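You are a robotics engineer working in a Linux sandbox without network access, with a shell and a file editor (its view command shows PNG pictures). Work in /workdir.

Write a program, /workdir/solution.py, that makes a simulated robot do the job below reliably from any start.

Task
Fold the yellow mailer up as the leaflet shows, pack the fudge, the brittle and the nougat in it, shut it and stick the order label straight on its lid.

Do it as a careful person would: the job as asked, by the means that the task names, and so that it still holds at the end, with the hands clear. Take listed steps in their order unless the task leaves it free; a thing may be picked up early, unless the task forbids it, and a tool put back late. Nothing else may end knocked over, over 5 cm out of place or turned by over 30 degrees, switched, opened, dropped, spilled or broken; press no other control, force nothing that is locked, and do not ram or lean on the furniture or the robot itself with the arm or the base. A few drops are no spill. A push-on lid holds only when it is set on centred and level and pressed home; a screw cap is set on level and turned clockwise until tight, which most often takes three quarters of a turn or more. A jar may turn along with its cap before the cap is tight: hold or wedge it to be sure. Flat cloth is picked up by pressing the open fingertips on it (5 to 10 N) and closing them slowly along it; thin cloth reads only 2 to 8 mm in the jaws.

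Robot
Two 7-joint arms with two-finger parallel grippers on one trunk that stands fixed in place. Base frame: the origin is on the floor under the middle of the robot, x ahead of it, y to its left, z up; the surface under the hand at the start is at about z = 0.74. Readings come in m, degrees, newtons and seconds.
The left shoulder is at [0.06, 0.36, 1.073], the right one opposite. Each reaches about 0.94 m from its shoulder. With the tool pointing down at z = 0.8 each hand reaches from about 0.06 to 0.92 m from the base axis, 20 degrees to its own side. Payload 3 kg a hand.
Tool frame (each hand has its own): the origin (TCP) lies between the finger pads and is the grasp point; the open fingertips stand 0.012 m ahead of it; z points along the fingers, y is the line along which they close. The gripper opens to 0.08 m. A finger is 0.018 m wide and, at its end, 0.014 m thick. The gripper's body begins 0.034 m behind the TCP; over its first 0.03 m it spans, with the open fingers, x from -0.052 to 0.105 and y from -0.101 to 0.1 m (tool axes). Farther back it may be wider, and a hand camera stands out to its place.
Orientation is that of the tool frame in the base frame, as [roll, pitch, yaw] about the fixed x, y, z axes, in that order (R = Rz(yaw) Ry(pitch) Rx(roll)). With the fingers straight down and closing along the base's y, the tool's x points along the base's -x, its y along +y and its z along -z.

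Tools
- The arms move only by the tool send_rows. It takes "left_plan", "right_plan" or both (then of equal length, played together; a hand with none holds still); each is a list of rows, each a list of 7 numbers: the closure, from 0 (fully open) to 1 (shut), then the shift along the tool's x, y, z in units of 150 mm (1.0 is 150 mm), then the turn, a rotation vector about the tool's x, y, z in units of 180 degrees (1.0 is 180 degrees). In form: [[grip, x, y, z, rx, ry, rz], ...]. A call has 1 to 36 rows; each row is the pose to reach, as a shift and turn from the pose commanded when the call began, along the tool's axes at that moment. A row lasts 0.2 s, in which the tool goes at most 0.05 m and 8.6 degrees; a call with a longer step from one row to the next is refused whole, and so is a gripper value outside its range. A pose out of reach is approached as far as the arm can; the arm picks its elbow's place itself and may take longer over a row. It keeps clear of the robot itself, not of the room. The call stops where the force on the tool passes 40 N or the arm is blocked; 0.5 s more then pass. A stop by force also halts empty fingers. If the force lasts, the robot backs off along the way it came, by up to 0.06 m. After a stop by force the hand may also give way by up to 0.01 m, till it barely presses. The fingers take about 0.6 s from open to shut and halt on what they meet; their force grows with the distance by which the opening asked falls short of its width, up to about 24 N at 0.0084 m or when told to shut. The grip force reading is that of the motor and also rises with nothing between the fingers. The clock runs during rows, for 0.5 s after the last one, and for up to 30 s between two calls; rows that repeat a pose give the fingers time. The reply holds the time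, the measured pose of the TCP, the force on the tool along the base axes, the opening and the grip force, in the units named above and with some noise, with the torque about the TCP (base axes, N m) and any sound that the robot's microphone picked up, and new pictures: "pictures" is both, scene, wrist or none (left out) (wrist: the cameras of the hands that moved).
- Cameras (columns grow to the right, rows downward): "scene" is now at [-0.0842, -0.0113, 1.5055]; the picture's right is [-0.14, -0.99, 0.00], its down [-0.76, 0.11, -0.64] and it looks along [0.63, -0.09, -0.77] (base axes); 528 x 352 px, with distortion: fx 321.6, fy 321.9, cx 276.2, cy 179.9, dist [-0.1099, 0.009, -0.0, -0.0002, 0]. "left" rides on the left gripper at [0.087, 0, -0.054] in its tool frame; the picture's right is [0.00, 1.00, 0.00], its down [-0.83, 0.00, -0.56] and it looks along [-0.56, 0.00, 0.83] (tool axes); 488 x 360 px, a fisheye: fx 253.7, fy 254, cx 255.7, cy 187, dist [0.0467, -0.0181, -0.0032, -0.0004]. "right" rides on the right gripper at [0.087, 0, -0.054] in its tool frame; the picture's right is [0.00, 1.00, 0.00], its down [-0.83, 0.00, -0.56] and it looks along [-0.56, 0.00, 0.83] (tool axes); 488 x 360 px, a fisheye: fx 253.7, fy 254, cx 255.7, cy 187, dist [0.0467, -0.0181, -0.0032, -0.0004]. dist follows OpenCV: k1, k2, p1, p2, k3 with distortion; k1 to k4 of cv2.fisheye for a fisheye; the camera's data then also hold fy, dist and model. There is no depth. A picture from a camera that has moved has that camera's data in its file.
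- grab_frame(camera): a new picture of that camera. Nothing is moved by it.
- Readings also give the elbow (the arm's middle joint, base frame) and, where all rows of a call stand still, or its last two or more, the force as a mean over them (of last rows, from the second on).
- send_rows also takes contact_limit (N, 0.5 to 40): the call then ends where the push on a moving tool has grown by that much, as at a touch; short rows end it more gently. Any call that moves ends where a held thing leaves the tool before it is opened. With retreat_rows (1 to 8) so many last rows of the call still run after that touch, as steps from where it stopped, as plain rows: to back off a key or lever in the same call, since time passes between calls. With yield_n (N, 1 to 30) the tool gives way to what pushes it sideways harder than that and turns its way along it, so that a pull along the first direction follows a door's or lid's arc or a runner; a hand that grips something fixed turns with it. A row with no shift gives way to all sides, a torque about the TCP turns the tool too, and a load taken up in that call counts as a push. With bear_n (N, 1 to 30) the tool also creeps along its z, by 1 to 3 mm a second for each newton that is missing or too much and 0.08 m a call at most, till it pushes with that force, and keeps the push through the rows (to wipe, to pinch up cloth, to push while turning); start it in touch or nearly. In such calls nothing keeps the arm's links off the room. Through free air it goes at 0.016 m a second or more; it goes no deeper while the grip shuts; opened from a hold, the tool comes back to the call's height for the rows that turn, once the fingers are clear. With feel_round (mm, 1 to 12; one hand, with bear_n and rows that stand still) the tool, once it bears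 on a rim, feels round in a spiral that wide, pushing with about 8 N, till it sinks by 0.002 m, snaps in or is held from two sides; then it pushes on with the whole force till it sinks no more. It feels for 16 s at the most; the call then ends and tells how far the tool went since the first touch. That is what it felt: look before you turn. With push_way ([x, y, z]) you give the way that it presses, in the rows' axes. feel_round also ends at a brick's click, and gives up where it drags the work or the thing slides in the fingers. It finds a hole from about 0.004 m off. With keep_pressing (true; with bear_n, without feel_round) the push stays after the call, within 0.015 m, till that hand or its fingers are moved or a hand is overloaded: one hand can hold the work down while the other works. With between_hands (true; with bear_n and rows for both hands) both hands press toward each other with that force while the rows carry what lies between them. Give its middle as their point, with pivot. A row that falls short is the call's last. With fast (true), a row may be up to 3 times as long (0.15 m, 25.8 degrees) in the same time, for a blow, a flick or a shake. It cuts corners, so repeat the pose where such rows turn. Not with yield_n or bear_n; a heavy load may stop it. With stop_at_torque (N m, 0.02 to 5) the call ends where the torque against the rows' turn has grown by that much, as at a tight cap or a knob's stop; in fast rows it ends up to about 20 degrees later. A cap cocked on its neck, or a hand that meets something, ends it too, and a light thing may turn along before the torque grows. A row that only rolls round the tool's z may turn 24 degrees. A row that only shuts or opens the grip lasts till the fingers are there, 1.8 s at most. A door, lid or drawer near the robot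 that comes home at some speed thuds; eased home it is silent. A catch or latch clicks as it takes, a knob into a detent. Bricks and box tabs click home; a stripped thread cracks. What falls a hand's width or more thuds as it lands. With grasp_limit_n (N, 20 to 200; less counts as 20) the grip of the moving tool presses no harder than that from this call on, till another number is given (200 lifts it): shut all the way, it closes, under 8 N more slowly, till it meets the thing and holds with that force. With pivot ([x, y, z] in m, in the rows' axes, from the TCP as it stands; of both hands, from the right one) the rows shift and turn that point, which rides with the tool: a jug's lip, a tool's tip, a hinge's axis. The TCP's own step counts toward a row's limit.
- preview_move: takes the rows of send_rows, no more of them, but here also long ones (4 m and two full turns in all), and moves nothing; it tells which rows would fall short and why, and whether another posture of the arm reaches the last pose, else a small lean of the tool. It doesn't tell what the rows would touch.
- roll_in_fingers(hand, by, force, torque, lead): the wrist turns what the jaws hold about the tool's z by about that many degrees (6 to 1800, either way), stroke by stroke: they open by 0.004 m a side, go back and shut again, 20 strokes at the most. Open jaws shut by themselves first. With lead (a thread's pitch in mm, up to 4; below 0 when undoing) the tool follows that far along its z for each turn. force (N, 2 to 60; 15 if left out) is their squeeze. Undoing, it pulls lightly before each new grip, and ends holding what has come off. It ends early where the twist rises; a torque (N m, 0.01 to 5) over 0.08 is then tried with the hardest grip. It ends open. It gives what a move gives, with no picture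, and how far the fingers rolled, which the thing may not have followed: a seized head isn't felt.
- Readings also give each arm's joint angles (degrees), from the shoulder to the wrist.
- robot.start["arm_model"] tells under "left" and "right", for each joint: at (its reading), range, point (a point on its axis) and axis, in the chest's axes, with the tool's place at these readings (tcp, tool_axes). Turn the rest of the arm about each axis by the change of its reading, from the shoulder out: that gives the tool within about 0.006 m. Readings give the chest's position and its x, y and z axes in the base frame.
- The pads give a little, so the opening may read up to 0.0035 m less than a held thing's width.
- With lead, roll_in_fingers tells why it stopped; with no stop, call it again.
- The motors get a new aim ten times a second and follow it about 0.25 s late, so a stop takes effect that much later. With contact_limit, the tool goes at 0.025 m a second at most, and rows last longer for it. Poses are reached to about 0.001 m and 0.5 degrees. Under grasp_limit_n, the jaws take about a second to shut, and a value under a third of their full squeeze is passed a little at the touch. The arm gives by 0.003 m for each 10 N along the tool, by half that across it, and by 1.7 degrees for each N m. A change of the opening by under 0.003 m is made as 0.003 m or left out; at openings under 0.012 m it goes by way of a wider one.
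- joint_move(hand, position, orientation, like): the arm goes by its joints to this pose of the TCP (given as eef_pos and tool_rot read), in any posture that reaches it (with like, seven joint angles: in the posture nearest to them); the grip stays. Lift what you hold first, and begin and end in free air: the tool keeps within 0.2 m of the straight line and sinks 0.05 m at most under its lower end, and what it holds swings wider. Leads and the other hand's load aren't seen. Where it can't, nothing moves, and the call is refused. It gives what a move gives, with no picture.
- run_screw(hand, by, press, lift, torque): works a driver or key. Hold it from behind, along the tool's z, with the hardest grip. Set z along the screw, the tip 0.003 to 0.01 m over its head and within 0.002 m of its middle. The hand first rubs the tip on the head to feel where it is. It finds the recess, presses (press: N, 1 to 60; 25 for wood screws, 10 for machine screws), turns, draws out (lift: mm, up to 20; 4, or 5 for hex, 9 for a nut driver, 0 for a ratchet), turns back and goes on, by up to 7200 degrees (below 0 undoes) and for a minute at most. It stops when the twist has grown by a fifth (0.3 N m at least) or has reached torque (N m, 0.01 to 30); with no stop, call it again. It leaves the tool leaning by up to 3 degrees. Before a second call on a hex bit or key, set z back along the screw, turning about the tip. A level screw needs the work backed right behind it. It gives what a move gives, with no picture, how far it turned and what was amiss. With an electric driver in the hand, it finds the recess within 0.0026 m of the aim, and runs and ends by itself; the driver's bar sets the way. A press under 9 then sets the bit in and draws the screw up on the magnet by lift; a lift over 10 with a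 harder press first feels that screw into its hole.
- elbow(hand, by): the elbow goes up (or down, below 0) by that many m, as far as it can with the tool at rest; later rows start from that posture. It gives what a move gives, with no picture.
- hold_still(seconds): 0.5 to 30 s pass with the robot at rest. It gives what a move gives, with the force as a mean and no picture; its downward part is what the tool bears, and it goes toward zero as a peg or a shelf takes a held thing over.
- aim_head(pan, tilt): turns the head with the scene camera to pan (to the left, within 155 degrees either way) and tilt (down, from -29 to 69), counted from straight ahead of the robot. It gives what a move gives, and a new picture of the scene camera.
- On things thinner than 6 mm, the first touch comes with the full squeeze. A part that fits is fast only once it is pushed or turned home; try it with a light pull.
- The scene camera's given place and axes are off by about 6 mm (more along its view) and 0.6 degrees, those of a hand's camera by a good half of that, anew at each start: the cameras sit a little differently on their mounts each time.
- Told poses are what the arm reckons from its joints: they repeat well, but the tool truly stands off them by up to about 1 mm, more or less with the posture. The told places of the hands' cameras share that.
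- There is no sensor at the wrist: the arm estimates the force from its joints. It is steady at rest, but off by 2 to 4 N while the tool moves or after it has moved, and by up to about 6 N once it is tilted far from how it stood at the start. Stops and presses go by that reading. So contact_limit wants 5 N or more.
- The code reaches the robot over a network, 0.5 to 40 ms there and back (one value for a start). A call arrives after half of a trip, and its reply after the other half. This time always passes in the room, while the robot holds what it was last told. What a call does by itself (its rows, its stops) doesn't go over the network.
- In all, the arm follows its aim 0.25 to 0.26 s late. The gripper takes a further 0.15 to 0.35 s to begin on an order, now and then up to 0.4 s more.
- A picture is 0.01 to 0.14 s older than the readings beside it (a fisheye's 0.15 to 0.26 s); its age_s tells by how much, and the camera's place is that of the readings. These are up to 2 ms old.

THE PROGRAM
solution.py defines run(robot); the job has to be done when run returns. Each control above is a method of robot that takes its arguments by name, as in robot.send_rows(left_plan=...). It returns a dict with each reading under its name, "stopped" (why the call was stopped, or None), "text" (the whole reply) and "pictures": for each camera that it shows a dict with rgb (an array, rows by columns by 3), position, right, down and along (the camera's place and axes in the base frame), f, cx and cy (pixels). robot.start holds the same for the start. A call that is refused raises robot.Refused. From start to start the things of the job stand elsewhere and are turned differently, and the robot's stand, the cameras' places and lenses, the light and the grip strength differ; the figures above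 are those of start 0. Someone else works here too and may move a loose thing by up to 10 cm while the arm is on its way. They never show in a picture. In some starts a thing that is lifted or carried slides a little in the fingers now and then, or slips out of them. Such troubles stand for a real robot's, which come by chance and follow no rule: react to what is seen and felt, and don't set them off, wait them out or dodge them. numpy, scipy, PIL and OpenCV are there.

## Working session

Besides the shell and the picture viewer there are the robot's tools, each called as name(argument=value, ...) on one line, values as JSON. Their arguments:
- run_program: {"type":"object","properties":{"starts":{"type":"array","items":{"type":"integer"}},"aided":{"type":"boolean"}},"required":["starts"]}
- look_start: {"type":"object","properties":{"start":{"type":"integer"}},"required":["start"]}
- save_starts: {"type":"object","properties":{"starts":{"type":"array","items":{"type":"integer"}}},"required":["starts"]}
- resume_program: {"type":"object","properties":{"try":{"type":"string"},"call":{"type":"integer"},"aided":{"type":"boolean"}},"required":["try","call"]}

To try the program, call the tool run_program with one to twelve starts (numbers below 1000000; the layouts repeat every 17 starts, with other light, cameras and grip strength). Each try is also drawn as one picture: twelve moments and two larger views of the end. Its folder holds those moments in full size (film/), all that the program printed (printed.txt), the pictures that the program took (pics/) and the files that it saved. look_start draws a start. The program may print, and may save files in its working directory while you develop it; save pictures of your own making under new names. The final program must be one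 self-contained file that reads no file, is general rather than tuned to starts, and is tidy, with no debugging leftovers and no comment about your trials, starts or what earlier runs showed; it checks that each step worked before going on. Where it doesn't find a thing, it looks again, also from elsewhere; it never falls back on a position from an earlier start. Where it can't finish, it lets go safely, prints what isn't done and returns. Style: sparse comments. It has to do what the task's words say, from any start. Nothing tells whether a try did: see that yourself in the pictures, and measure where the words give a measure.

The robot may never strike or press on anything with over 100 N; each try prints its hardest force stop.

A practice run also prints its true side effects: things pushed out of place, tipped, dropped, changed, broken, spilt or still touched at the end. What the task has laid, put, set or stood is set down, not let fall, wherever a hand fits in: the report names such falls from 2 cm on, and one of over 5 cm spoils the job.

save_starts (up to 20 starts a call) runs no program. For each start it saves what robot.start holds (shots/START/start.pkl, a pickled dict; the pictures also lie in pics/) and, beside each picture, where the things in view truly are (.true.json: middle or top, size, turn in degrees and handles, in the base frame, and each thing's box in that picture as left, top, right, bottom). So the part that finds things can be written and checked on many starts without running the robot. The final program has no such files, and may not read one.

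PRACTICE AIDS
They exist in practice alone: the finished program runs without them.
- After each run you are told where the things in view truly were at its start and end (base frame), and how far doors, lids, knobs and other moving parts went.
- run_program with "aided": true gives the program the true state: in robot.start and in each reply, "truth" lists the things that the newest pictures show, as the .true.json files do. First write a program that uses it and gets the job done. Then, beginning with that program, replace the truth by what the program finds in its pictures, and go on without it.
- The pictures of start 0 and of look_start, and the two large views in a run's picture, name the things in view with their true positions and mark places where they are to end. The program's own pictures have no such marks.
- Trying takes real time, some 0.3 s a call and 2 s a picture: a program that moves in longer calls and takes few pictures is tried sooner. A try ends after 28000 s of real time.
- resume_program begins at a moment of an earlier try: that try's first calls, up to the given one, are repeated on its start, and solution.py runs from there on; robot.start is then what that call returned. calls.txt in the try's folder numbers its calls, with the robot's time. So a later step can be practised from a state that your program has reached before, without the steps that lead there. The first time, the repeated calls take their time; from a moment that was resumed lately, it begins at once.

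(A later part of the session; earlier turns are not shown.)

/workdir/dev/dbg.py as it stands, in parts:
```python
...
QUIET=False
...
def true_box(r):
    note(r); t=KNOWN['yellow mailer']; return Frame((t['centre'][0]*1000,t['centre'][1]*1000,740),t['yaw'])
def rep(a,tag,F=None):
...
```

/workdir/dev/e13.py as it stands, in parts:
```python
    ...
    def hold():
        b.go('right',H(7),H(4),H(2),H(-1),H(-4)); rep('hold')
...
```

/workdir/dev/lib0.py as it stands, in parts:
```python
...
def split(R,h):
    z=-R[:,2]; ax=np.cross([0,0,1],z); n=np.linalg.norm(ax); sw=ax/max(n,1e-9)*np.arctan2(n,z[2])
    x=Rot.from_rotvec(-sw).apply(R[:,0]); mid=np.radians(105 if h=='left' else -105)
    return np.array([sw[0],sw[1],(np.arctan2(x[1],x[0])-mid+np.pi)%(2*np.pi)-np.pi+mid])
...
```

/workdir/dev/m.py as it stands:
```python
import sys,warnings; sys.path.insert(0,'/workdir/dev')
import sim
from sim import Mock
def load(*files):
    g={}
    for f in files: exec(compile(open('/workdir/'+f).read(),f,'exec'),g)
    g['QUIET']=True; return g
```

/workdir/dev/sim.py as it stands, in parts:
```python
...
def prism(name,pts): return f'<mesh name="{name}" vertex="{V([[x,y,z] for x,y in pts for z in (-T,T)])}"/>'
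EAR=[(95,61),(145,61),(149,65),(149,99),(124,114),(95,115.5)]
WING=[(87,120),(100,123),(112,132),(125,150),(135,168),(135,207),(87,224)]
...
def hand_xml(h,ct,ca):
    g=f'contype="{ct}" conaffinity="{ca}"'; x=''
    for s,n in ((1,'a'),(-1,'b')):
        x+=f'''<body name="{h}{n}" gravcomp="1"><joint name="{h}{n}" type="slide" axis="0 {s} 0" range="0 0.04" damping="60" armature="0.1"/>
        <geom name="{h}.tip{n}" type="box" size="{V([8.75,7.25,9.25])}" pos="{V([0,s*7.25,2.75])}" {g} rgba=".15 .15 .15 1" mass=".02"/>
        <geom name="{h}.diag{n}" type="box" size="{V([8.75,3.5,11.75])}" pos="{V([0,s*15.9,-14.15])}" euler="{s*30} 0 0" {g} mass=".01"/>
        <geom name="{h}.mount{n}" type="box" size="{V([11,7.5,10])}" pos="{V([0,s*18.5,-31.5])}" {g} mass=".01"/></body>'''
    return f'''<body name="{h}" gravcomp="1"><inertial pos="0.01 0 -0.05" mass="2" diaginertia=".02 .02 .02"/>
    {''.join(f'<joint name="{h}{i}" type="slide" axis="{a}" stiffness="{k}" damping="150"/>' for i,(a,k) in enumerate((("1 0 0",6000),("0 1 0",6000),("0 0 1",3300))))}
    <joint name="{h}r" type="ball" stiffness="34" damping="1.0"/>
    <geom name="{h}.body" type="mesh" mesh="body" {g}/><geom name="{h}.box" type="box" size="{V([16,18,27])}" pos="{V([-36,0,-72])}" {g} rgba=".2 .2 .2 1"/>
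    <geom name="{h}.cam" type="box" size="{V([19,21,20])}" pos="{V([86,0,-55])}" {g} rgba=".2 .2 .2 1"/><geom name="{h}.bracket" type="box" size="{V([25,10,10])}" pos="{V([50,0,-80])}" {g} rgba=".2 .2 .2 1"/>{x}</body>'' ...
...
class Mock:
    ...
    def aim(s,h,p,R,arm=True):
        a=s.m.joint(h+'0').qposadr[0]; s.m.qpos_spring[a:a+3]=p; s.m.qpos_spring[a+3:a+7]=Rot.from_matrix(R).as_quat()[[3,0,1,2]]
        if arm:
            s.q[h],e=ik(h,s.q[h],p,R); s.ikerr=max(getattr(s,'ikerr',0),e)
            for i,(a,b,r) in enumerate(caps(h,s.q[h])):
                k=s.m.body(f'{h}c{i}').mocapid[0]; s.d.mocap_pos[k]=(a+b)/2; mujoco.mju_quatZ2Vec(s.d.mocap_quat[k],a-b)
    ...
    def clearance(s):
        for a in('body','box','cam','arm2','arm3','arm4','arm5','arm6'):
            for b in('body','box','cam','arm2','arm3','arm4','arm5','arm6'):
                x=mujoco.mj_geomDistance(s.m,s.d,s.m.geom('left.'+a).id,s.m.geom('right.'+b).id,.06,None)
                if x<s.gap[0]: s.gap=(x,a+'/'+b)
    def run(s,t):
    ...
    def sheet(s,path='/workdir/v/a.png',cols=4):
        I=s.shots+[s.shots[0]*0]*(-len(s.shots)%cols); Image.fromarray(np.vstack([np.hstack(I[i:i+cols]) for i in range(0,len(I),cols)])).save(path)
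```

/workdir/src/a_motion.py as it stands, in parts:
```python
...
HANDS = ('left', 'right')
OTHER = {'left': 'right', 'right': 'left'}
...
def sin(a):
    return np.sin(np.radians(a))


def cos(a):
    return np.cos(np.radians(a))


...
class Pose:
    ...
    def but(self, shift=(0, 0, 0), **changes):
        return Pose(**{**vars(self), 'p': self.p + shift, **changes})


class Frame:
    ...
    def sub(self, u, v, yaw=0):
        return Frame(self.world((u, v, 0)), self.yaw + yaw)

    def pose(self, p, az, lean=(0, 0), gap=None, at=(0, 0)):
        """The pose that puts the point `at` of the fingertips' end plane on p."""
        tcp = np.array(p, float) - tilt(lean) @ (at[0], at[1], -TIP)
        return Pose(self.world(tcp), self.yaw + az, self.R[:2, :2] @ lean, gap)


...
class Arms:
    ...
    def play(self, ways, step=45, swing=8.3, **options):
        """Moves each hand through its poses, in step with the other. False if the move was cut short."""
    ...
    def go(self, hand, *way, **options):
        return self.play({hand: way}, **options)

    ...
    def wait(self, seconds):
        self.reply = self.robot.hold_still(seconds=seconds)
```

```bash
cd /workdir; cat > dev/f2.py <<'EOF'

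def arc(a0, a1, by=8):
    return np.linspace(a0, a1, int(np.ceil(abs(a1 - a0) / by)) + 1)

def press(a, hand, pose, depth=5):
    a.go(hand, pose.but((0, 0, 6)))
    a.go(hand, pose.but((0, 0, -depth)), step=2.2)

def crack(a, hand, H, L, hold, top=50, pre=4, gap=40):
    """H: hinge frame, +v inward. hold: v of the holder in it."""
    other = OTHER[hand]
    edge = lambda v, h: H.pose((0, v, h), -90, gap=gap, at=(0, 8.75))
    holder = hold(H.sub(0, 3))
    a.play({hand: [edge(-L - 7, 80), edge(-L - 7, 7)], other: [holder.but((0, 0, 80)), holder.but((0, 0, 7))]})
    a.go(hand, edge(-L - 7, -0.4), edge(-L + 3, -0.4), step=2.5); rep(a, 'touch')
    H = H.sub(0, 3)
    a.go(other, holder.but((0, 0, -5)), step=2.2); rep(a, 'hold')
    a.go(hand, edge(-L + pre, -0.4), step=2); rep(a, 'pre')
    for t0, t1 in ((0, 10), (10, 25), (25, top)):
        a.go(hand, *[edge(-(L - pre) * cos(t), (L - pre) * sin(t) - 0.4) for t in arc(t0, t1, 2.5)[1:]]); rep(a, 'arc%d!' % t1)
    a.go(hand, edge(-(L + 8) * cos(top), (L + 8) * sin(top)), edge(-L - 12, L * sin(top)), step=8); rep(a, 'let go!')
    return H

def under(H, r, t, gap=40, most=38):
    h = r * sin(t) + 1.4 - 1.4 * cos(t)
    return H.pose((0, -r * cos(t) - 1.4 * sin(t), h), -90, (0, -min(most, 17 + 0.45 * h)), gap, at=(0, 8.75))

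def walls(a, B, fh):
    bh = OTHER[fh]
    H = crack(a, fh, B.sub(0, -58.9), 58.4, lambda H: H.pose((0, 95, 2.8), 90, (0, 18), 70, at=(0, 8.75)))
    B = H.sub(0, 58.9)
    a.go(fh, under(H, 68, 7), step=15)
    a.go(fh, under(H, 52, 11), *[under(H, 44, t) for t in arc(20, 90)], step=8); rep(a, 'f90!')
    a.go(fh, *[under(H, 44, t) for t in arc(90, 140, 5)], step=8); a.wait(2.5); rep(a, 'f140!')
    a.go(fh, under(H, 50, 110), under(H, 75, 85), step=15); rep(a, 'off!')
    a.play({h: [a.aim[h].but((0, 0, 70))] for h in HANDS})
    F = crack(a, bh, B.sub(0, 232.7, 180), 52.8, lambda H: H.pose((0, 252, 2.8), 90, (0, 0), 70))
    H = F.sub(0, 173.8)
    a.go(bh, under(F, 63, 7), step=15)
    a.go(bh, under(F, 46, 12), under(H, 205, 6), *[under(H, 195, t) for t in arc(10, 45)], step=15); rep(a, 'b45!')
    a.go(bh, *[under(H, r, t) for r, t in zip(np.linspace(195, 185, 7), np.linspace(45, 88, 7))], step=25); a.wait(0.5); rep(a, 'b88!')
    up = a.aim[fh].but((0, 0, 75))
    a.go(fh, up, up.but(H.R @ (0, 200, 30))); rep(a, 'free!')
    for t0, t1, r0, r1 in ((88, 105, 185, 155), (105, 122, 155, 130), (122, 140, 130, 120)):
        a.go(bh, *[under(H, r, t) for r, t in zip(np.linspace(r0, r1, 4), np.linspace(t0, t1, 4))][1:], step=15); rep(a, 'b%d!' % t1)
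    a.wait(2.5); rep(a, 'held')
    a.go(bh, *[under(H, 140, t) for t in arc(130, 60)], step=25); a.wait(1); rep(a, 'off!')

def run(robot):
    a = Arms(robot); B = true_box(a.reply)
    walls(a, B, 'right' if abs(B.yaw) < 90 else 'left')
EOF
cat > dev/t2.py <<'EOF'
from m import *
g=load('src/a_motion.py','dev/dbg.py','dev/f2.py')
r=Mock(centre=(.52,.05),yaw=0); r.view=dict(az=180,el=15,dist=.95,at=(0,.07,.08)); g['run'](r); r.sheet(cols=5)
EOF
cd dev; time timeout 300 python t2.py
```

```text
touch 5.9  [520,53,742 y-0.0 t0]  L[0.0,31.6,24.1] F[0.0,0.0,0.0] g70.0/0 R[0.0,-126.0,12.0] F[0.0,-0.5,0.7] g40.0/0  R.tipa>table:2.6 R.tipb>table:2.6
hold 7.6  [520,53,741 y-0.0 t0]  L[-0.0,31.6,16.9] F[-0.0,-0.2,15.9] g70.0/0 R[0.0,-126.0,12.0] F[0.0,-0.5,0.7] g40.0/0  R.tipa>table:0.2 R.tipb>table:0.3
pre 8.5  [520,55,741 y-0.0 t0]  L[0.0,30.5,16.9] F[0.0,3.7,15.8] g70.0/0 R[-0.0,-126.0,12.0] F[0.1,-13.5,1.0] g40.0/0  R.tipa>table:0.5 L.tipb>floor:13.5 R.tipa>front wall:8.4 R.tipb>front wall:8.7
arc10! 9.8 fw=9 [520,55,742 y-0.0 t0]  L[0.0,30.4,16.9] F[0.1,4.6,15.9] g70.0/0 R[-0.0,-125.5,21.4] F[0.1,-14.2,0.4] g40.0/0  
arc25! 11.5 fw=24 [520,55,742 y-0.0 t0]  L[0.0,30.4,16.9] F[0.1,5.1,15.9] g70.0/0 R[-0.0,-121.6,35.9] F[-0.2,-15.7,3.6] g40.0/0  R.tipa>front wall:8.6 R.tipb>front wall:8.8
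arc50! 14.0 fw=49 [520,55,741 y-0.0 t0]  L[0.0,30.4,16.9] F[0.1,5.2,15.8] g70.0/0 R[0.0,-106.9,56.7] F[0.0,-13.4,10.6] g40.0/0  R.tipa>front wall:8.9 R.tipb>front wall:8.9
let go! 15.7 fw=20 [520,55,741 y-0.0 t0]  L[0.0,30.4,16.9] F[0.1,5.1,15.8] g70.0/0 R[-0.0,-140.1,56.9] F[0.0,0.0,0.0] g40.0/0  
f90! 20.1 fw=87 [520,55,742 y-0.0 t0]  L[0.0,30.5,16.9] F[0.2,4.9,15.9] g70.0/0 R[0.0,-76.9,50.1] F[0.0,-2.1,1.0] g40.0/0  R.diaga>front wall:2.4 R.diagb>front wall:2.0
f140! 25.2 fw=75 [520,92,742 y-0.0 t0]  L[0.1,-6.1,17.2] F[-0.0,0.3,0.9] g70.0/0 R[0.1,-84.0,43.9] F[0.0,-0.8,-0.4] g40.0/0  L.tipa>floor:26.1 R.tipb>front wall:11.1 GAP 0 box/box
off! 26.7 fw=60 [520,92,741 y-0.0 t0]  L[0.1,-6.3,16.9] F[-0.0,0.0,0.2] g70.0/0 R[0.1,-119.7,80.3] F[0.0,0.0,0.0] g40.0/0  
touch 31.6 fw=38 bw=-1 [520,92,742 y-0.0 t1]  L[0.1,253.6,14.8] F[0.0,6.2,10.9] g40.0/0 R[0.1,-60.7,23.2] F[-0.0,0.5,3.5] g70.0/0  L.tipa>tuck flap:8.2
hold 33.3 fw=3 bw=-3 l=-1 tf=2 [520,92,744 y-0.0 t2]  L[0.1,253.5,14.8] F[0.0,5.0,10.9] g40.0/0 R[0.1,-61.6,15.1] F[-0.0,-5.6,16.3] g70.0/0  
pre 34.2 fw=3 bw=-2 l=-1 tf=2 [520,92,743 y-0.0 t2]  L[0.1,249.7,14.8] F[0.0,6.3,10.9] g40.0/0 R[0.1,-61.6,15.0] F[-0.1,-5.5,16.2] g70.0/0  
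arc10! 35.5 fw=3 bw=-2 l=-1 [520,92,743 y-0.0 t2]  L[0.1,247.9,20.0] F[0.0,0.0,0.0] g40.0/0 R[0.1,-61.6,15.0] F[0.1,-5.1,16.1] g70.0/0  
arc25! 37.2 fw=3 bw=-2 l=-1 [520,92,743 y-0.0 t2]  L[0.1,244.0,32.1] F[0.0,0.0,0.0] g40.0/0 R[0.1,-61.6,15.0] F[-0.1,-4.8,16.1] g70.0/0  
arc50! 39.7 fw=3 bw=-2 l=-1 [520,92,743 y-0.0 t2]  L[0.1,231.1,48.9] F[0.0,0.0,0.0] g40.0/0 R[0.1,-61.6,15.0] F[-0.1,-4.4,16.1] g70.0/0  
let go! 41.4 fw=3 bw=-2 l=-1 [520,92,743 y-0.0 t2]  L[0.1,264.4,52.3] F[0.0,0.0,0.0] g40.0/0 R[0.1,-61.7,15.0] F[0.1,-4.1,16.2] g70.0/0  
b45! 46.2 fw=3 bw=-2 l=-1 [520,92,743 y-0.0 t2]  L[0.1,170.3,142.2] F[0.0,0.0,0.0] g40.0/0 R[0.1,-61.6,15.0] F[-0.1,-3.5,16.2] g70.0/0  
b88! 48.6 fw=3 bw=-2 l=-1 [520,92,743 y-0.0 t2]  L[0.1,39.3,190.2] F[0.0,0.0,0.0] g40.0/0 R[0.1,-61.6,15.0] F[-0.0,-3.2,16.2] g70.0/0  
free! 50.5 fw=58 [520,89,742 y-0.0 t0]  L[0.1,41.9,190.2] F[0.0,0.0,0.0] g40.0/0 R[0.1,-258.5,115.1] F[0.0,0.0,0.0] g70.0/0  
b105! 52.2 fw=58 [520,89,742 y-0.0 t0]  L[0.1,-4.8,155.5] F[0.0,0.0,0.0] g40.0/0 R[0.1,-258.5,115.1] F[0.0,0.0,0.0] g70.0/0  
b122! 53.9 fw=58 [520,89,742 y-0.0 t0]  L[0.1,-33.7,116.4] F[0.0,0.0,0.0] g40.0/0 R[0.1,-258.5,115.1] F[0.0,0.0,0.0] g70.0/0  
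b140! 55.0 fw=58 [520,89,742 y-0.0 t0]  L[0.1,-57.0,83.6] F[0.0,0.0,0.0] g40.0/0 R[0.1,-258.4,115.1] F[0.0,0.0,0.0] g70.0/0  
held 57.5 fw=58 [520,89,742 y-0.0 t0]  L[0.1,-57.0,83.6] F[0.0,0.0,0.0] g40.0/0 R[0.1,-258.4,115.1] F[0.0,0.0,0.0] g70.0/0  
off! 61.2 fw=58 [520,89,742 y-0.0 t0]  L[0.1,105.3,125.9] F[0.0,0.0,0.0] g40.0/0 R[0.1,-258.4,115.1] F[0.0,0.0,0.0] g70.0/0  
real	0m29.152s
user	0m28.710s
sys	0m0.180s
```

View /workdir/v/a.png

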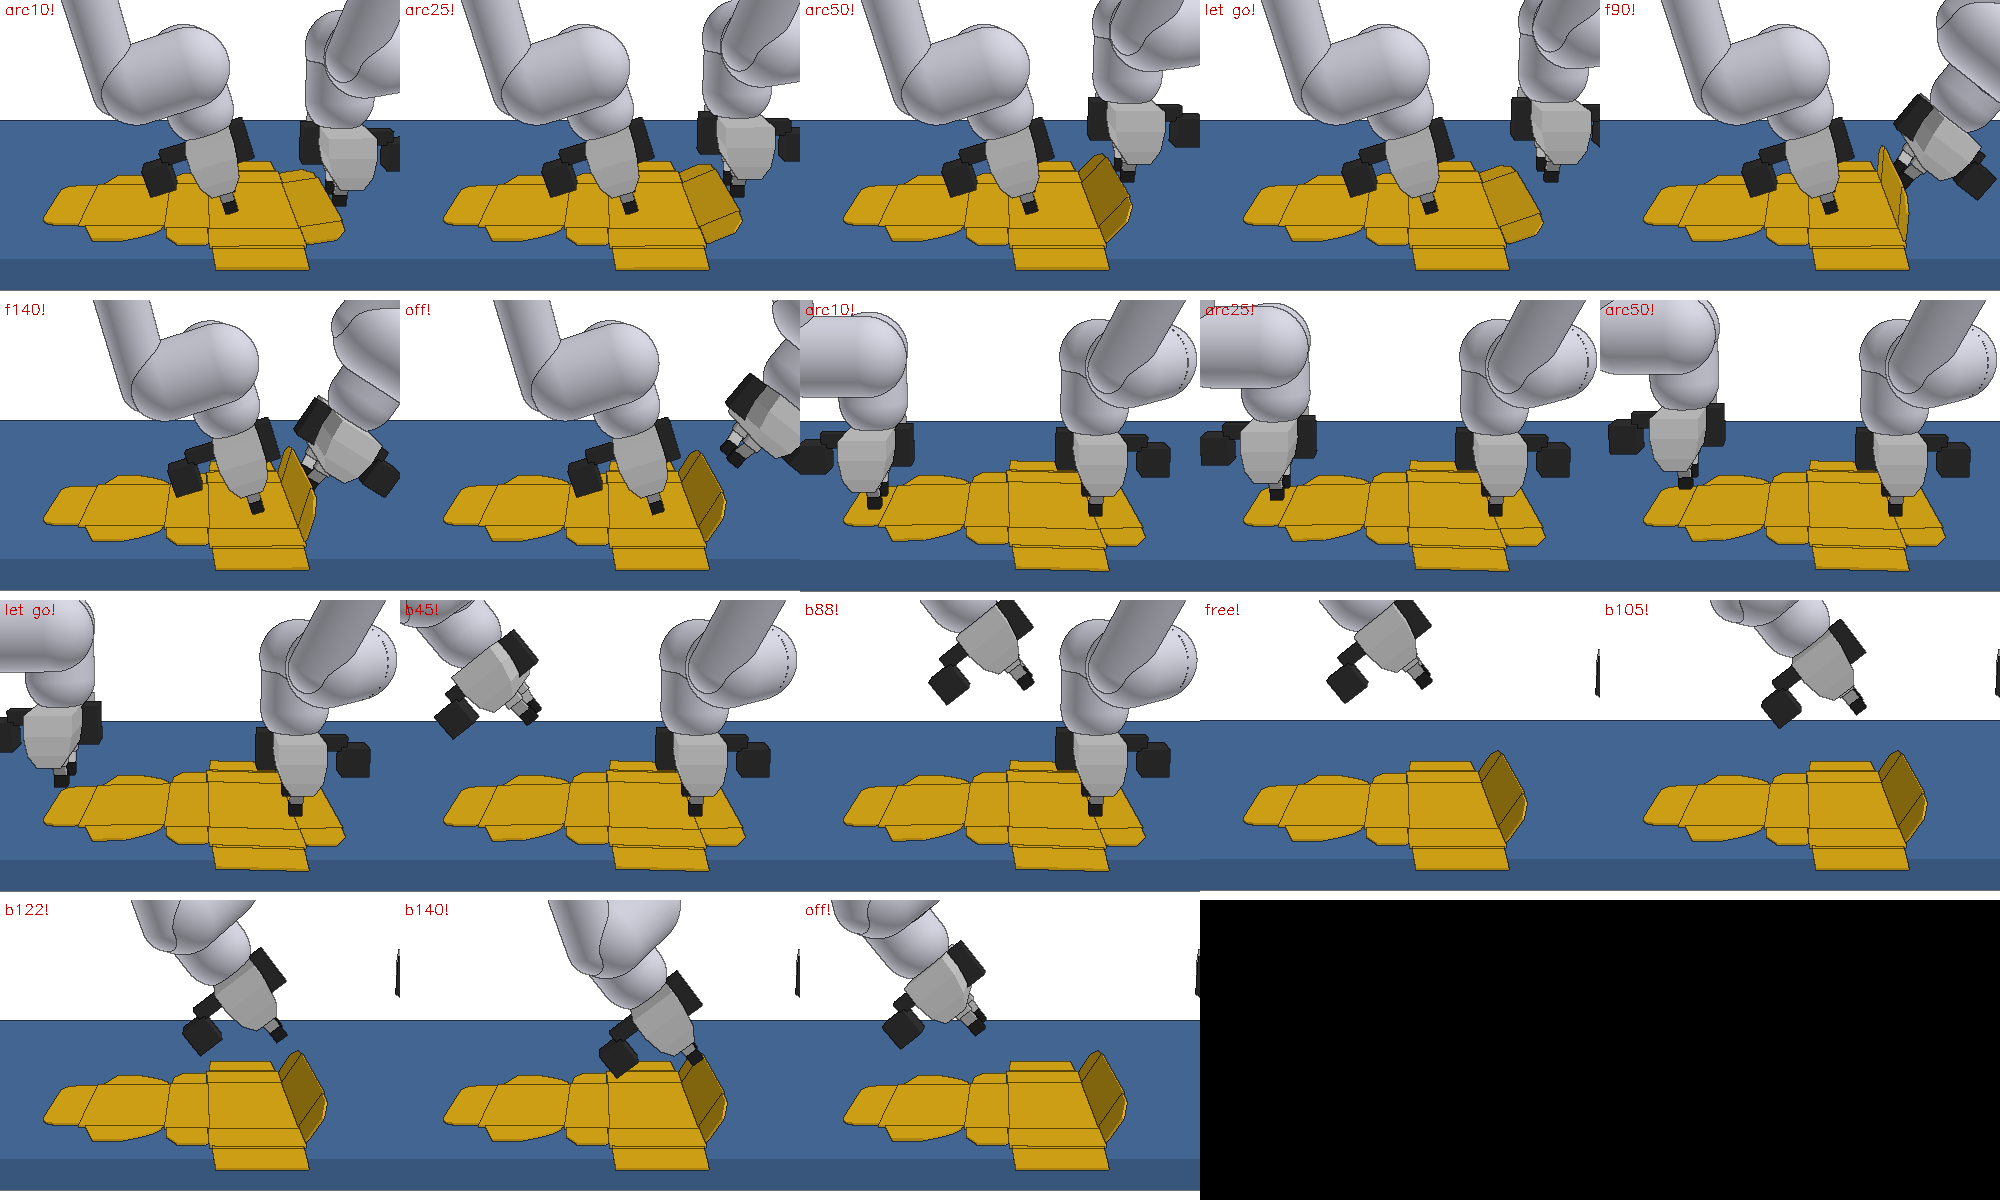

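```bash
cd /workdir; sed -i 's/EAR=\[(95,61),(145,61)/EAR=[(95,62.5),(145,62.5)/; s/if x<s.gap\[0\]: s.gap/if x!=0 and x<s.gap[0]: s.gap/' dev/sim.py; (cd dev; timeout 300 python t2.py | cut -c1-230 | tail -22)
python - <<'EOF'
import json,glob
for s in range(17):
    T={}
    for f in glob.glob(f'/workdir/shots/{s}/pics/*.true.json'):
        j=json.load(open(f)); j=j if isinstance(j,list) else j.get('things',j)
        for t in j: T[t['name']]=t
    g=lambda n:(f"({T[n]['centre'][0]*1000:.0f},{T[n]['centre'][1]*1000:.0f},{T[n]['yaw']:.0f})" if n in T else '-')
    print(s,*[n.split()[-1][:4]+g(n) for n in('yellow mailer','label feeder','fudge','brittle','nougat')],[n for n in T if 'leaf' in n])
EOF
```

```text
arc10! 9.8 fw=9 [520,55,742 y0.0 t0]  L[-0.0,30.6,16.9] F[-0.1,5.1,15.9] g69.9/0 R[0.0,-125.5,21.4] F[0.1,-14.7,0.5] g40.0/0  
arc25! 11.5 fw=24 [520,55,742 y0.0 t0]  L[-0.0,30.6,16.9] F[-0.1,5.6,15.9] g69.9/0 R[-0.0,-121.5,36.0] F[-0.2,-16.1,3.8] g40.0/0  R.tipa>front wall:9.0 R.tipb>front wall:8.7
arc50! 14.0 fw=49 [520,55,741 y0.0 t0]  L[-0.0,30.6,16.9] F[-0.0,5.7,15.8] g69.9/0 R[-0.0,-106.8,56.8] F[-0.0,-13.6,10.8] g40.0/0  R.tipa>front wall:9.1 R.tipb>front wall:9.0
let go! 15.7 fw=20 [520,55,741 y-0.0 t0]  L[-0.0,30.6,16.9] F[-0.0,5.5,15.8] g69.9/0 R[-0.0,-140.0,56.9] F[0.0,0.0,0.0] g40.0/0  
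f90! 20.1 fw=86 [520,55,742 y-0.0 t0]  L[0.0,30.4,16.9] F[0.0,5.1,15.7] g69.9/0 R[-0.0,-77.0,50.1] F[-0.0,-3.5,1.8] g40.0/0  L.tipa>floor:9.4 L.tipb>floor:9.5 R.diaga>front wall:5.9 R.diagb>front wall:5.3
f140! 25.3 fw=137 [520,55,742 y-0.0 t0]  L[0.0,30.3,16.9] F[0.2,4.7,15.9] g69.9/0 R[-0.0,-42.0,37.7] F[-0.1,-0.7,3.3] g40.0/0   GAP 23 box/box
off! 26.8 fw=79 [520,55,742 y-0.0 t0]  L[0.0,30.3,16.9] F[0.3,4.6,15.9] g69.9/0 R[0.0,-83.2,80.2] F[0.0,0.0,0.0] g40.0/0  
touch 31.7 fw=78 [520,50,742 y0.0 t0]  L[0.0,294.2,12.0] F[0.0,0.4,0.7] g40.0/0 R[-0.0,-19.4,22.0] F[0.0,0.0,0.0] g70.0/0  L.tipa>table:2.6 L.tipb>table:2.6
hold 33.4 fw=78 [520,50,742 y0.0 t0]  L[0.0,294.2,12.0] F[0.0,0.4,0.7] g40.0/0 R[0.0,-19.4,14.9] F[0.0,-0.0,16.1] g70.0/0  L.tipb>table:0.2 L.tipa>table:0.2
pre 34.3 fw=78 [520,49,741 y0.0 t0]  L[0.0,294.2,12.0] F[0.0,0.0,0.0] g40.0/0 R[-0.0,-18.6,14.8] F[0.0,-0.0,0.2] g70.0/0 force L.tipa>tuck flap:18.6 L.tipb>tuck flap:16.9
arc10! 35.6 fw=78 [520,46,742 y-0.0 t0]  L[-0.0,293.9,20.3] F[0.0,0.0,0.0] g40.0/0 R[-0.0,-15.4,14.9] F[0.0,0.0,0.0] g70.0/0  
arc25! 37.3 fw=78 [520,46,742 y-0.0 t0]  L[0.0,290.1,32.4] F[0.0,0.0,0.0] g40.0/0 R[-0.0,-15.4,14.9] F[-0.0,-0.0,0.4] g70.0/0  
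arc50! 39.8 fw=78 [520,46,742 y-0.0 t0]  L[0.0,277.2,49.2] F[0.0,0.0,0.0] g40.0/0 R[-0.0,-15.4,14.9] F[0.0,-0.0,0.4] g70.0/0  
let go! 41.5 fw=78 [520,46,742 y-0.0 t0]  L[0.0,310.7,52.6] F[0.0,0.0,0.0] g40.0/0 R[-0.0,-15.4,14.9] F[0.0,-0.0,0.5] g70.0/0  
b45! 46.3 fw=78 [520,46,742 y-0.0 t0]  L[0.0,216.6,142.5] F[0.0,0.0,0.0] g40.0/0 R[-0.0,-15.4,14.9] F[-0.0,-0.0,0.4] g70.0/0  
b88! 48.7 fw=78 [520,46,742 y-0.0 t0]  L[0.0,85.6,190.5] F[0.0,0.0,0.0] g40.0/0 R[-0.0,-15.4,14.9] F[-0.0,-0.0,0.4] g70.0/0  
free! 50.6 fw=78 [520,46,742 y-0.0 t0]  L[0.0,85.6,190.5] F[0.0,0.0,0.0] g40.0/0 R[-0.0,-215.4,119.8] F[0.0,0.0,0.0] g70.0/0  
b105! 52.3 fw=78 [520,46,742 y-0.0 t0]  L[0.0,38.9,155.7] F[0.0,0.0,0.0] g40.0/0 R[-0.0,-215.4,119.8] F[0.0,0.0,0.0] g70.0/0  
b122! 54.0 fw=78 [520,46,742 y-0.0 t0]  L[0.0,10.0,116.6] F[0.0,0.0,0.0] g40.0/0 R[-0.0,-215.4,119.8] F[0.0,0.0,0.0] g70.0/0  
b140! 55.1 fw=78 [520,46,742 y-0.0 t0]  L[0.0,-13.3,83.8] F[0.0,0.0,0.0] g40.0/0 R[-0.0,-215.4,119.8] F[0.0,0.0,0.0] g70.0/0  
held 57.6 fw=78 [520,46,742 y-0.0 t0]  L[0.0,-13.3,83.8] F[0.0,0.0,0.0] g40.0/0 R[-0.0,-215.4,119.8] F[0.0,0.0,0.0] g70.0/0  
off! 61.3 fw=78 [520,46,742 y-0.0 t0]  L[0.0,148.9,126.2] F[0.0,0.0,0.0] g40.0/0 R[-0.0,-215.4,119.8] F[0.0,0.0,0.0] g70.0/0  
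0 mail(667,-172,67) feed(519,-450,-90) fudg(442,135,175) brit(559,170,162) noug(637,235,87) []
1 mail(448,45,-98) feed- fudg(524,357,-118) brit(658,246,-119) noug(367,327,128) []
2 mail(526,-197,-86) feed- fudg(398,110,-161) brit(562,176,29) noug(710,135,-116) []
3 mail(605,25,-128) feed(539,-343,-89) fudg(521,269,133) brit(753,376,63) noug(670,332,104) []
4 mail(574,106,-108) feed(736,-254,-107) fudg(719,424,169) brit(425,297,-116) noug(564,400,142) []
5 mail(553,-51,-121) feed(621,-357,-67) fudg(465,278,129) brit(669,245,178) noug(722,140,-38) []
6 mail(479,-21,-76) feed- fudg(636,371,168) brit(420,389,137) noug(687,223,-11) []
7 mail(574,-169,21) feed(674,-494,-111) fudg(637,288,57) brit(532,251,-60) noug(494,144,41) []
8 mail(556,114,174) feed- fudg(411,294,172) brit(407,403,-26) noug(603,367,-37) []
9 mail(629,-1,-172) feed- fudg(499,239,129) brit(656,316,-70) noug(496,387,102) []
10 mail(602,-125,-116) feed(685,-418,-65) fudg(742,160,-169) brit(523,164,145) noug(525,255,105) []
11 mail(596,-115,56) feed(685,-357,-55) fudg(453,298,-141) brit(794,308,82) noug(703,177,159) []
12 mail(667,-107,29) feed(722,-376,-57) fudg(415,310,67) brit(590,259,-151) noug(722,172,-19) []
13 mail(513,-6,-80) feed- fudg(341,352,-143) brit(439,277,96) noug(618,277,159) ['leaflet']
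14 mail(534,5,-74) feed- fudg(683,345,5) brit(585,244,-4) noug(494,308,-106) []
15 mail(508,-95,21) feed(629,-430,-99) fudg(407,266,-147) brit(647,191,-97) noug(670,103,-178) []
16 mail(526,-74,-32) feed(662,-328,-86) fudg(608,236,21) brit(720,244,122) noug(488,343,-16) []
```

```bash
cd /workdir; sed -i 's/("1 0 0",6000),("0 1 0",6000)/("1 0 0",4000),("0 1 0",4000)/' dev/sim.py; sed -i 's/pre=4/pre=3.5/' dev/f2.py; cat src/a_motion.py dev/dbg.py dev/f2.py > solution.py; cd dev; (timeout 300 python t2.py | cut -c1-230 | tail -16 > /tmp/o.txt 2>&1 &)
```

```text
(no output)
```

run_program(starts=[9], aided=true)

```text
start 9: the program ran to its end; ended at 64 s after 33 calls; force stops 1, the hardest at 40 N; side effects: none; picture: runs/023_start9/film.png
truly, at the start (base frame, m): yellow mailer middle [0.629, -0.001, 0.741], turned -172.0 degrees; fudge middle [0.499, 0.239, 0.748], turned 129.0 degrees; yellow mailer inside top [0.629, -0.005, 0.743], turned -172.0 degrees; brittle middle [0.656, 0.316, 0.748], turned -70.0 degrees; nougat middle [0.496, 0.387, 0.748], turned 102.0 degrees; order label middle [0.46, -0.359, 0.815], turned -112.0 degrees; yellow mailer right back ear middle [0.522, -0.105, 0.741], turned to 0.0 degrees (shut 90.0, open 0.0); yellow mailer right lid wing middle [0.547, -0.192, 0.741], turned to 0.0 degrees (shut 90.0, open 0.0); yellow mailer right outer wall middle [0.502, -0.02, 0.741], turned to -0.0 degrees (shut 90.0, open 0.0); yellow mailer back wall middle [0.642, -0.089, 0.741], turned to -0.0 degrees (shut 90.0, open 0.0); yellow mailer right wall top middle [0.469, -0.025, 0.741], turned to 0.0 degrees (shut 90.0, open 0.0); yellow mailer right inner wall middle [0.437, -0.029, 0.741], turned to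 0.0 degrees (shut 90.0, open 0.0); yellow mailer lid middle [0.654, -0.175, 0.741], turned to -0.0 degrees (shut 90.0, open 0.0); yellow mailer right front ear middle [0.496, 0.068, 0.741], turned to -0.0 degrees (shut 90.0, open 0.0); yellow mailer tuck flap middle [0.666, -0.257, 0.741], turned to -0.0 degrees (shut 90.0, open 0.0); yellow mailer front wall middle [0.616, 0.086, 0.741], turned to 0.0 degrees (shut 90.0, open 0.0)
truly, at the end (base frame, m): yellow mailer middle [0.63, 0.001, 0.742], turned -172.0 degrees; fudge middle [0.499, 0.239, 0.748], turned 129.0 degrees; yellow mailer inside top [0.63, -0.003, 0.743], turned -172.0 degrees; brittle middle [0.656, 0.316, 0.748], turned -70.0 degrees; nougat middle [0.496, 0.387, 0.748], turned 102.0 degrees; order label middle [0.46, -0.36, 0.815], turned -112.0 degrees; yellow mailer lid middle [0.654, -0.173, 0.742], turned to 0.0 degrees (shut 90.0, open 0.0); yellow mailer back wall middle [0.642, -0.087, 0.742], turned to -0.0 degrees (shut 90.0, open 0.0); yellow mailer right lid wing middle [0.547, -0.189, 0.742], turned to 0.0 degrees (shut 90.0, open 0.0); yellow mailer tuck flap middle [0.666, -0.256, 0.742], turned to 0.3 degrees (shut 90.0, open 0.0); yellow mailer left lid wing middle [0.762, -0.159, 0.742], turned to 0.0 degrees (shut 90.0, open 0.0); yellow mailer front wall middle [0.618, 0.088, 0.742], turned to 1.0 degrees (shut 90.0, open 0.0); yellow mailer right back ear middle [0.522, -0.102, 0.742], turned to 0.0 degrees (shut 90.0, open 0.0); yellow mailer left back ear middle [0.762, -0.069, 0.742], turned to 0.0 degrees (shut 90.0, open 0.0); yellow mailer left front ear middle [0.738, 0.104, 0.742], turned to 0.0 degrees (shut 90.0, open 0.0); yellow mailer right front ear middle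 [0.498, 0.07, 0.742], turned to 0.0 degrees (shut 90.0, open 0.0)
truly, parts that move: yellow mailer right back ear turns from 90 (shut) to 0 (open) degrees: 0 at the start, 0 to 0 on the way, 0 at the end; yellow mailer right lid wing turns from 90 (shut) to 0 (open) degrees: 0 at the start, 0 to 0 on the way, 0 at the end; yellow mailer right outer wall turns from 90 (shut) to 0 (open) degrees: -0 at the start, -0 to -0 on the way, 0 at the end; yellow mailer back wall turns from 90 (shut) to 0 (open) degrees: -0 at the start, -0 to 1.1 on the way, -0 at the end; yellow mailer right wall top turns from 90 (shut) to 0 (open) degrees: 0 at the start, 0 to 0 on the way, -0 at the end; yellow mailer right inner wall turns from 90 (shut) to 0 (open) degrees: 0 at the start, 0 to 0 on the way, 0 at the end; yellow mailer lid turns from 90 (shut) to 0 (open) degrees: -0 at the start, -0 to 1.3 on the way, 0 at the end; yellow mailer right front ear turns from 90 (shut) to 0 (open) degrees: -0 at the start, -0 to -0 on the way, 0 at the end
```

```bash
cd /workdir; cut -c1-260 runs/023_start*/log.txt; cat /tmp/o.txt
```

```text
touch 5.6  [629,-5,742 y-172.0 t0]  L[-0.5,-126.5,12.0] F[-0.0,-0.8,0.7] g39.9/0 R[-0.3,31.2,24.3] F[-0.5,-0.8,-1.3] g69.9/0  
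hold 7.3  [629,-5,741 y-172.0 t0]  L[-0.4,-126.6,12.1] F[-0.3,-0.6,0.5] g39.9/0 R[-0.6,31.2,17.1] F[4.1,1.3,11.4] g70.1/1  
pre 8.2  [629,-6,741 y-172.0 t0]  L[-0.8,-127.0,11.9] F[-0.9,-5.6,0.6] g39.9/0 R[-1.2,30.6,17.2] F[3.3,1.8,10.2] g70.3/1  
arc10! 9.6 fw=1 [630,-6,741 y-172.0 t0]  L[1.0,-123.3,21.1] F[-2.4,0.0,0.0] g39.9/0 R[-0.5,30.8,17.3] F[2.3,2.1,9.2] g70.1/1  
arc25! 11.3 fw=1 [630,-6,741 y-172.0 t0]  L[0.6,-119.9,35.0] F[-1.4,-0.8,1.9] g39.9/0 R[-0.5,30.8,17.3] F[2.7,2.1,10.0] g70.1/1  
arc50! 13.8 fw=1 [630,-6,741 y-172.0 t0]  L[0.8,-105.2,53.8] F[-0.7,-0.9,0.9] g39.9/0 R[-0.5,30.8,17.3] F[1.9,1.8,8.8] g70.1/1  
let go! 15.5 fw=1 [630,-6,741 y-172.0 t0]  L[0.6,-140.6,56.8] F[-1.6,-0.6,-0.5] g39.9/0 R[-0.5,30.8,17.3] F[2.3,2.6,9.4] g70.1/0  
f90! 20.1 fw=1 [630,-6,741 y-172.0 t0]  L[0.0,-76.6,49.4] F[-2.1,-1.4,0.6] g39.9/0 R[-0.7,30.6,17.3] F[1.5,2.1,8.7] g70.1/1  
f140! 25.9 fw=1 [630,-6,741 y-172.0 t0]  L[0.5,-42.4,36.7] F[-3.3,-0.9,-0.4] g39.9/0 R[-0.7,30.6,17.3] F[1.5,1.8,8.9] g70.1/0  
off! 27.5 fw=1 [630,-6,741 y-172.0 t0]  L[0.7,-83.6,79.9] F[-3.8,-1.3,0.3] g39.9/0 R[-0.8,30.5,17.3] F[1.6,2.1,9.1] g70.1/1  
touch 32.6 fw=1 [629,-1,742 y-172.0 t0]  L[0.5,-19.0,21.8] F[-2.2,-2.0,0.3] g69.7/0 R[0.5,294.8,12.2] F[-1.4,0.7,0.5] g39.9/0  
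hold 34.3 fw=1 [630,-1,741 y-172.0 t0]  L[0.3,-18.9,14.8] F[0.4,-4.9,11.0] g69.9/1 R[1.6,294.8,12.5] F[-1.4,0.8,0.4] g39.9/0  
pre 35.2 fw=1 [630,-1,741 y-172.0 t0]  L[0.2,-18.9,14.7] F[0.3,-4.7,10.7] g69.9/0 R[1.5,294.7,12.2] F[-0.8,6.6,0.4] g39.9/0  
arc10! 36.5 fw=1 bw=1 l=1 [630,0,741 y-172.0 t0]  L[-0.2,-18.7,14.7] F[-1.7,-4.6,9.2] g69.5/0 R[2.0,293.9,20.5] F[-1.8,6.3,-0.1] g39.9/0  
arc25! 38.2 fw=1 [630,1,741 y-172.0 t0]  L[-0.4,-17.8,14.7] F[-2.2,-4.8,9.5] g69.5/0 R[1.9,288.2,32.8] F[0.8,1.3,-1.2] g39.9/0  
arc50! 40.7 fw=1 [630,1,741 y-172.0 t0]  L[-0.4,-17.8,14.6] F[-2.0,-4.9,9.6] g69.5/0 R[1.4,275.6,49.7] F[-0.7,0.5,0.3] g39.9/0  
let go! 42.4 fw=1 [630,1,741 y-172.0 t0]  L[-0.4,-17.8,14.6] F[-1.7,-5.3,10.2] g69.5/0 R[1.9,308.5,52.9] F[0.1,0.1,0.2] g39.9/0  
b45! 47.2 fw=1 [630,1,742 y-172.0 t0]  L[-0.1,-17.8,14.8] F[-1.3,-0.3,1.2] g69.7/0 R[1.8,213.6,142.0] F[-0.7,-0.6,-1.3] g39.9/0  
b88! 50.1 fw=1 [630,1,742 y-172.0 t0]  L[-0.1,-17.9,14.9] F[-1.1,-0.2,1.2] g69.7/0 R[2.6,83.3,190.3] F[-1.7,-0.7,-0.3] g39.9/0  
free! 52.0 fw=1 [630,1,742 y-172.0 t0]  L[0.4,-218.0,118.8] F[-1.6,-1.5,0.9] g69.7/0 R[2.4,83.3,190.2] F[-1.0,-0.8,0.7] g39.9/0  
b105! 53.8 fw=1 [630,1,742 y-172.0 t0]  L[0.0,-217.5,119.0] F[-1.0,-1.6,1.0] g69.7/0 R[3.0,36.6,155.5] F[0.2,0.4,-0.7] g39.9/0  
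b122! 55.5 fw=1 [630,1,742 y-172.0 t0]  L[0.1,-217.4,119.0] F[-1.0,-1.4,1.1] g69.7/0 R[3.1,7.6,116.3] F[0.2,-0.9,-0.1] g39.9/0  
b140! 56.6 fw=1 [630,1,742 y-172.0 t0]  L[0.1,-217.5,119.0] F[-1.0,-1.2,1.2] g69.7/0 R[2.4,-15.7,83.3] F[0.2,0.6,1.0] g39.9/0  
held 59.6 fw=1 [630,1,742 y-172.0 t0]  L[0.0,-217.5,118.9] F[-1.1,-1.3,1.1] g69.7/0 R[2.6,-15.7,83.4] F[0.2,0.5,0.8] g39.9/0  
off! 63.8 fw=1 [630,1,742 y-172.0 t0]  L[0.0,-217.4,118.9] F[-0.9,-0.4,0.8] g69.7/0 R[3.0,146.3,125.6] F[-1.6,-1.7,-0.3] g39.9/0  
off! 26.8 fw=79 [520,54,742 y-0.0 t0]  L[0.0,31.1,16.9] F[0.1,2.7,16.1] g70.0/0 R[-0.0,-82.3,80.2] F[0.0,0.0,0.0] g40.0/0  
touch 31.7 fw=78 [520,50,742 y0.0 t0]  L[0.0,294.3,12.0] F[0.0,0.5,0.7] g40.0/0 R[-0.0,-19.4,22.0] F[0.0,0.0,0.0] g70.0/0  L.tipa>table:2.6 L.tipb>table:2.6
hold 33.4 fw=78 [520,50,742 y0.0 t0]  L[0.0,294.2,12.0] F[0.0,0.4,0.7] g40.0/0 R[0.0,-19.4,14.9] F[0.0,-0.0,16.1] g70.0/0  L.tipa>table:0.2 L.tipb>table:0.8
pre 34.3 fw=78 [520,49,742 y-0.0 t0]  L[-0.0,294.2,12.0] F[0.1,11.3,0.9] g40.0/0 R[-0.0,-19.1,14.9] F[-0.0,-1.6,16.1] g69.9/0  L.tipa>table:0.7 R.tipb>floor:14.9
arc10! 35.6 fw=78 l=2 tf=-2 [520,49,742 y0.0 t0]  L[-0.0,294.0,20.4] F[-0.0,12.0,0.2] g40.0/0 R[-0.0,-18.9,14.9] F[0.0,-2.3,16.2] g69.9/0  
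arc25! 37.3 fw=78 tf=23 [520,48,741 y0.0 t0]  L[-0.0,290.5,33.0] F[-0.0,9.9,1.3] g40.0/0 R[0.0,-18.4,14.8] F[0.0,-3.9,16.0] g70.0/0  
arc50! 39.8 fw=78 tf=47 [520,48,742 y0.0 t0]  L[-0.0,278.0,51.6] F[-0.1,10.2,6.8] g40.0/0 R[0.0,-18.0,14.8] F[0.0,-3.9,16.0] g70.0/0  
let go! 41.5 fw=78 tf=19 [520,48,742 y0.0 t0]  L[0.0,308.6,52.6] F[0.0,0.0,0.0] g40.0/0 R[0.0,-18.0,14.9] F[0.0,-3.8,16.1] g70.0/0  
b45! 46.3 fw=78 bw=28 l=19 tf=26 [520,48,742 y0.0 t0]  L[0.0,214.8,142.5] F[0.1,1.2,-0.1] g40.0/0 R[-0.0,-17.9,14.9] F[0.0,-3.6,16.2] g70.0/0  L.diaga>tuck flap:2.1 L.diagb>tuck flap:2.4 L.mounta>tuck flap:0.3 L.mountb>tuck flap:0
b88! 48.7 fw=78 bw=47 l=46 tf=27 [520,48,742 y0.0 t0]  L[-0.0,92.6,190.5] F[-0.1,0.9,0.7] g40.0/0 R[-0.0,-17.8,15.1] F[0.0,-0.0,0.7] g70.0/0  
free! 50.6 fw=78 bw=17 l=18 tf=19 [520,-89,742 y0.2 t0]  L[1.3,228.8,190.3] F[0.0,0.0,0.0] g40.0/0 R[0.2,-81.3,119.9] F[0.0,0.0,0.0] g70.0/0  
b105! 52.3 fw=78 bw=17 l=18 tf=19 [520,-89,742 y0.2 t0]  L[1.1,173.2,155.5] F[0.0,0.0,0.0] g40.0/0 R[0.2,-81.3,119.9] F[0.0,0.0,0.0] g70.0/0  
b122! 54.0 fw=78 bw=17 l=17 tf=19 [519,-106,759 y0.0 t17]  L[1.3,161.9,116.4] F[0.0,0.0,0.0] g40.0/0 R[1.3,-63.7,119.9] F[0.0,0.0,0.0] g70.0/0  L.cam>tuck flap:1.3
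b140! 55.1 fw=78 bw=17 l=16 tf=19 [519,-107,759 y0.0 t17]  L[1.3,138.6,83.6] F[0.0,-0.1,0.0] g40.0/0 R[1.3,-63.6,119.9] F[0.0,0.0,0.0] g70.0/0  L.cam>tuck flap:0.0
held 57.6 fw=78 bw=17 l=16 tf=19 [519,-107,759 y0.0 t17]  L[1.3,138.6,83.6] F[-0.0,-0.0,0.1] g40.0/0 R[1.3,-63.6,119.9] F[0.0,0.0,0.0] g70.0/0  L.cam>tuck flap:0.0
off! 61.3 fw=79 bw=17 l=17 tf=19 [519,-106,759 y0.0 t17]  L[1.3,300.8,126.0] F[0.0,0.0,0.0] g40.0/0 R[1.3,-63.7,119.9] F[0.0,0.0,0.0] g70.0/0  
```

save_starts(starts=[26,43,60])

```text
shots/26: start.pkl, pics/000_scene.true.json, pics/000_right.true.json, pics/000_left.true.json
shots/43: start.pkl, pics/000_scene.true.json, pics/000_right.true.json, pics/000_left.true.json
shots/60: start.pkl, pics/000_scene.true.json, pics/000_right.true.json, pics/000_left.true.json
```

```bash
cd /workdir; python - <<'EOF'
import pickle
for s in (9,26,43,60):
    S=pickle.load(open(f'shots/{s}/start.pkl','rb')); print(s,S['pictures']['scene']['f'],S['left_eef_pos'],S['right_eef_pos'],S['chest position'],[ (t['centre'],t['yaw']) for t in S.get('truth',[]) if t['name']=='yellow mailer'])
EOF
grep -h -A8 '"yellow mailer"' shots/26/pics/*scene.true.json | tr -d ' \n' | head -c 400
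```

```text
9 299.8 [0.5106, 0.2739, 1.0563] [0.5374, -0.1052, 1.0043] [-0.0001, -0.0, 1.073] []
26 275.6 [0.5641, 0.3633, 0.9773] [0.5519, -0.1588, 1.0149] [0.0002, 0.0002, 1.0731] []
43 288.7 [0.5788, 0.3156, 0.9787] [0.5986, -0.1645, 1.0333] [-0.0002, -0.0001, 1.073] []
60 289.3 [0.526, 0.3491, 1.0411] [0.5256, -0.1077, 0.9978] [-0.0, 0.0001, 1.073] []
{"time_s":0.0,"things":[{"name":"yellowmailer","centre":[0.629,-0.001,0.741],"size":[0.196,0.118,0.003],"yaw":-172.0,"tilt":0,"foot_top_z":[0.74,0.743],"box":[273,146,310,186]},{"name":"fudge","centre":[0.499,0.239,0.748],"size":[0.074,0.04,0.017],"yaw":129.0,"tilt":0,"foot_top_z":[0.74,0.757],"box":[209,178,233,196]},{"name":"yellowmailerinside","top":[0.629,-0.005,0.743],"size":[0.152,0.091],"ya
```

```bash
cd /workdir; python - <<'EOF'
s=open('dev/f2.py').read()
s=s.replace("top=50, pre=3.5, gap=40):","top=50):\n    pre, gap = VAR")
s=s.replace('''    """H: hinge frame, +v inward. hold: v of the holder in it."""\n''','')
s=s.replace("holder.but((0, 0, -5)), step=2.2)","holder.but((0, 0, -8)), step=2.2)")
s=s.replace("((0, 10), (10, 25), (25, top))","((0, 3), (3, 7), (7, 13), (13, 25), (25, top))").replace("'arc%d!'","'arc%d'")
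s=s.replace("def run(robot):\n","def run(robot):\n    global VAR\n    VAR = {299.8: (6, 40), 275.6: (8, 40), 288.7: (10, 40), 289.3: (8, 0)}[robot.start['pictures']['scene']['f']] if not QUIET else (4, 40)\n")
open('dev/f2.py','w').write(s)
EOF
cat src/a_motion.py dev/dbg.py dev/f2.py > solution.py; python -c "import ast;ast.parse(open('solution.py').read())"
```

```text
(no output)
```

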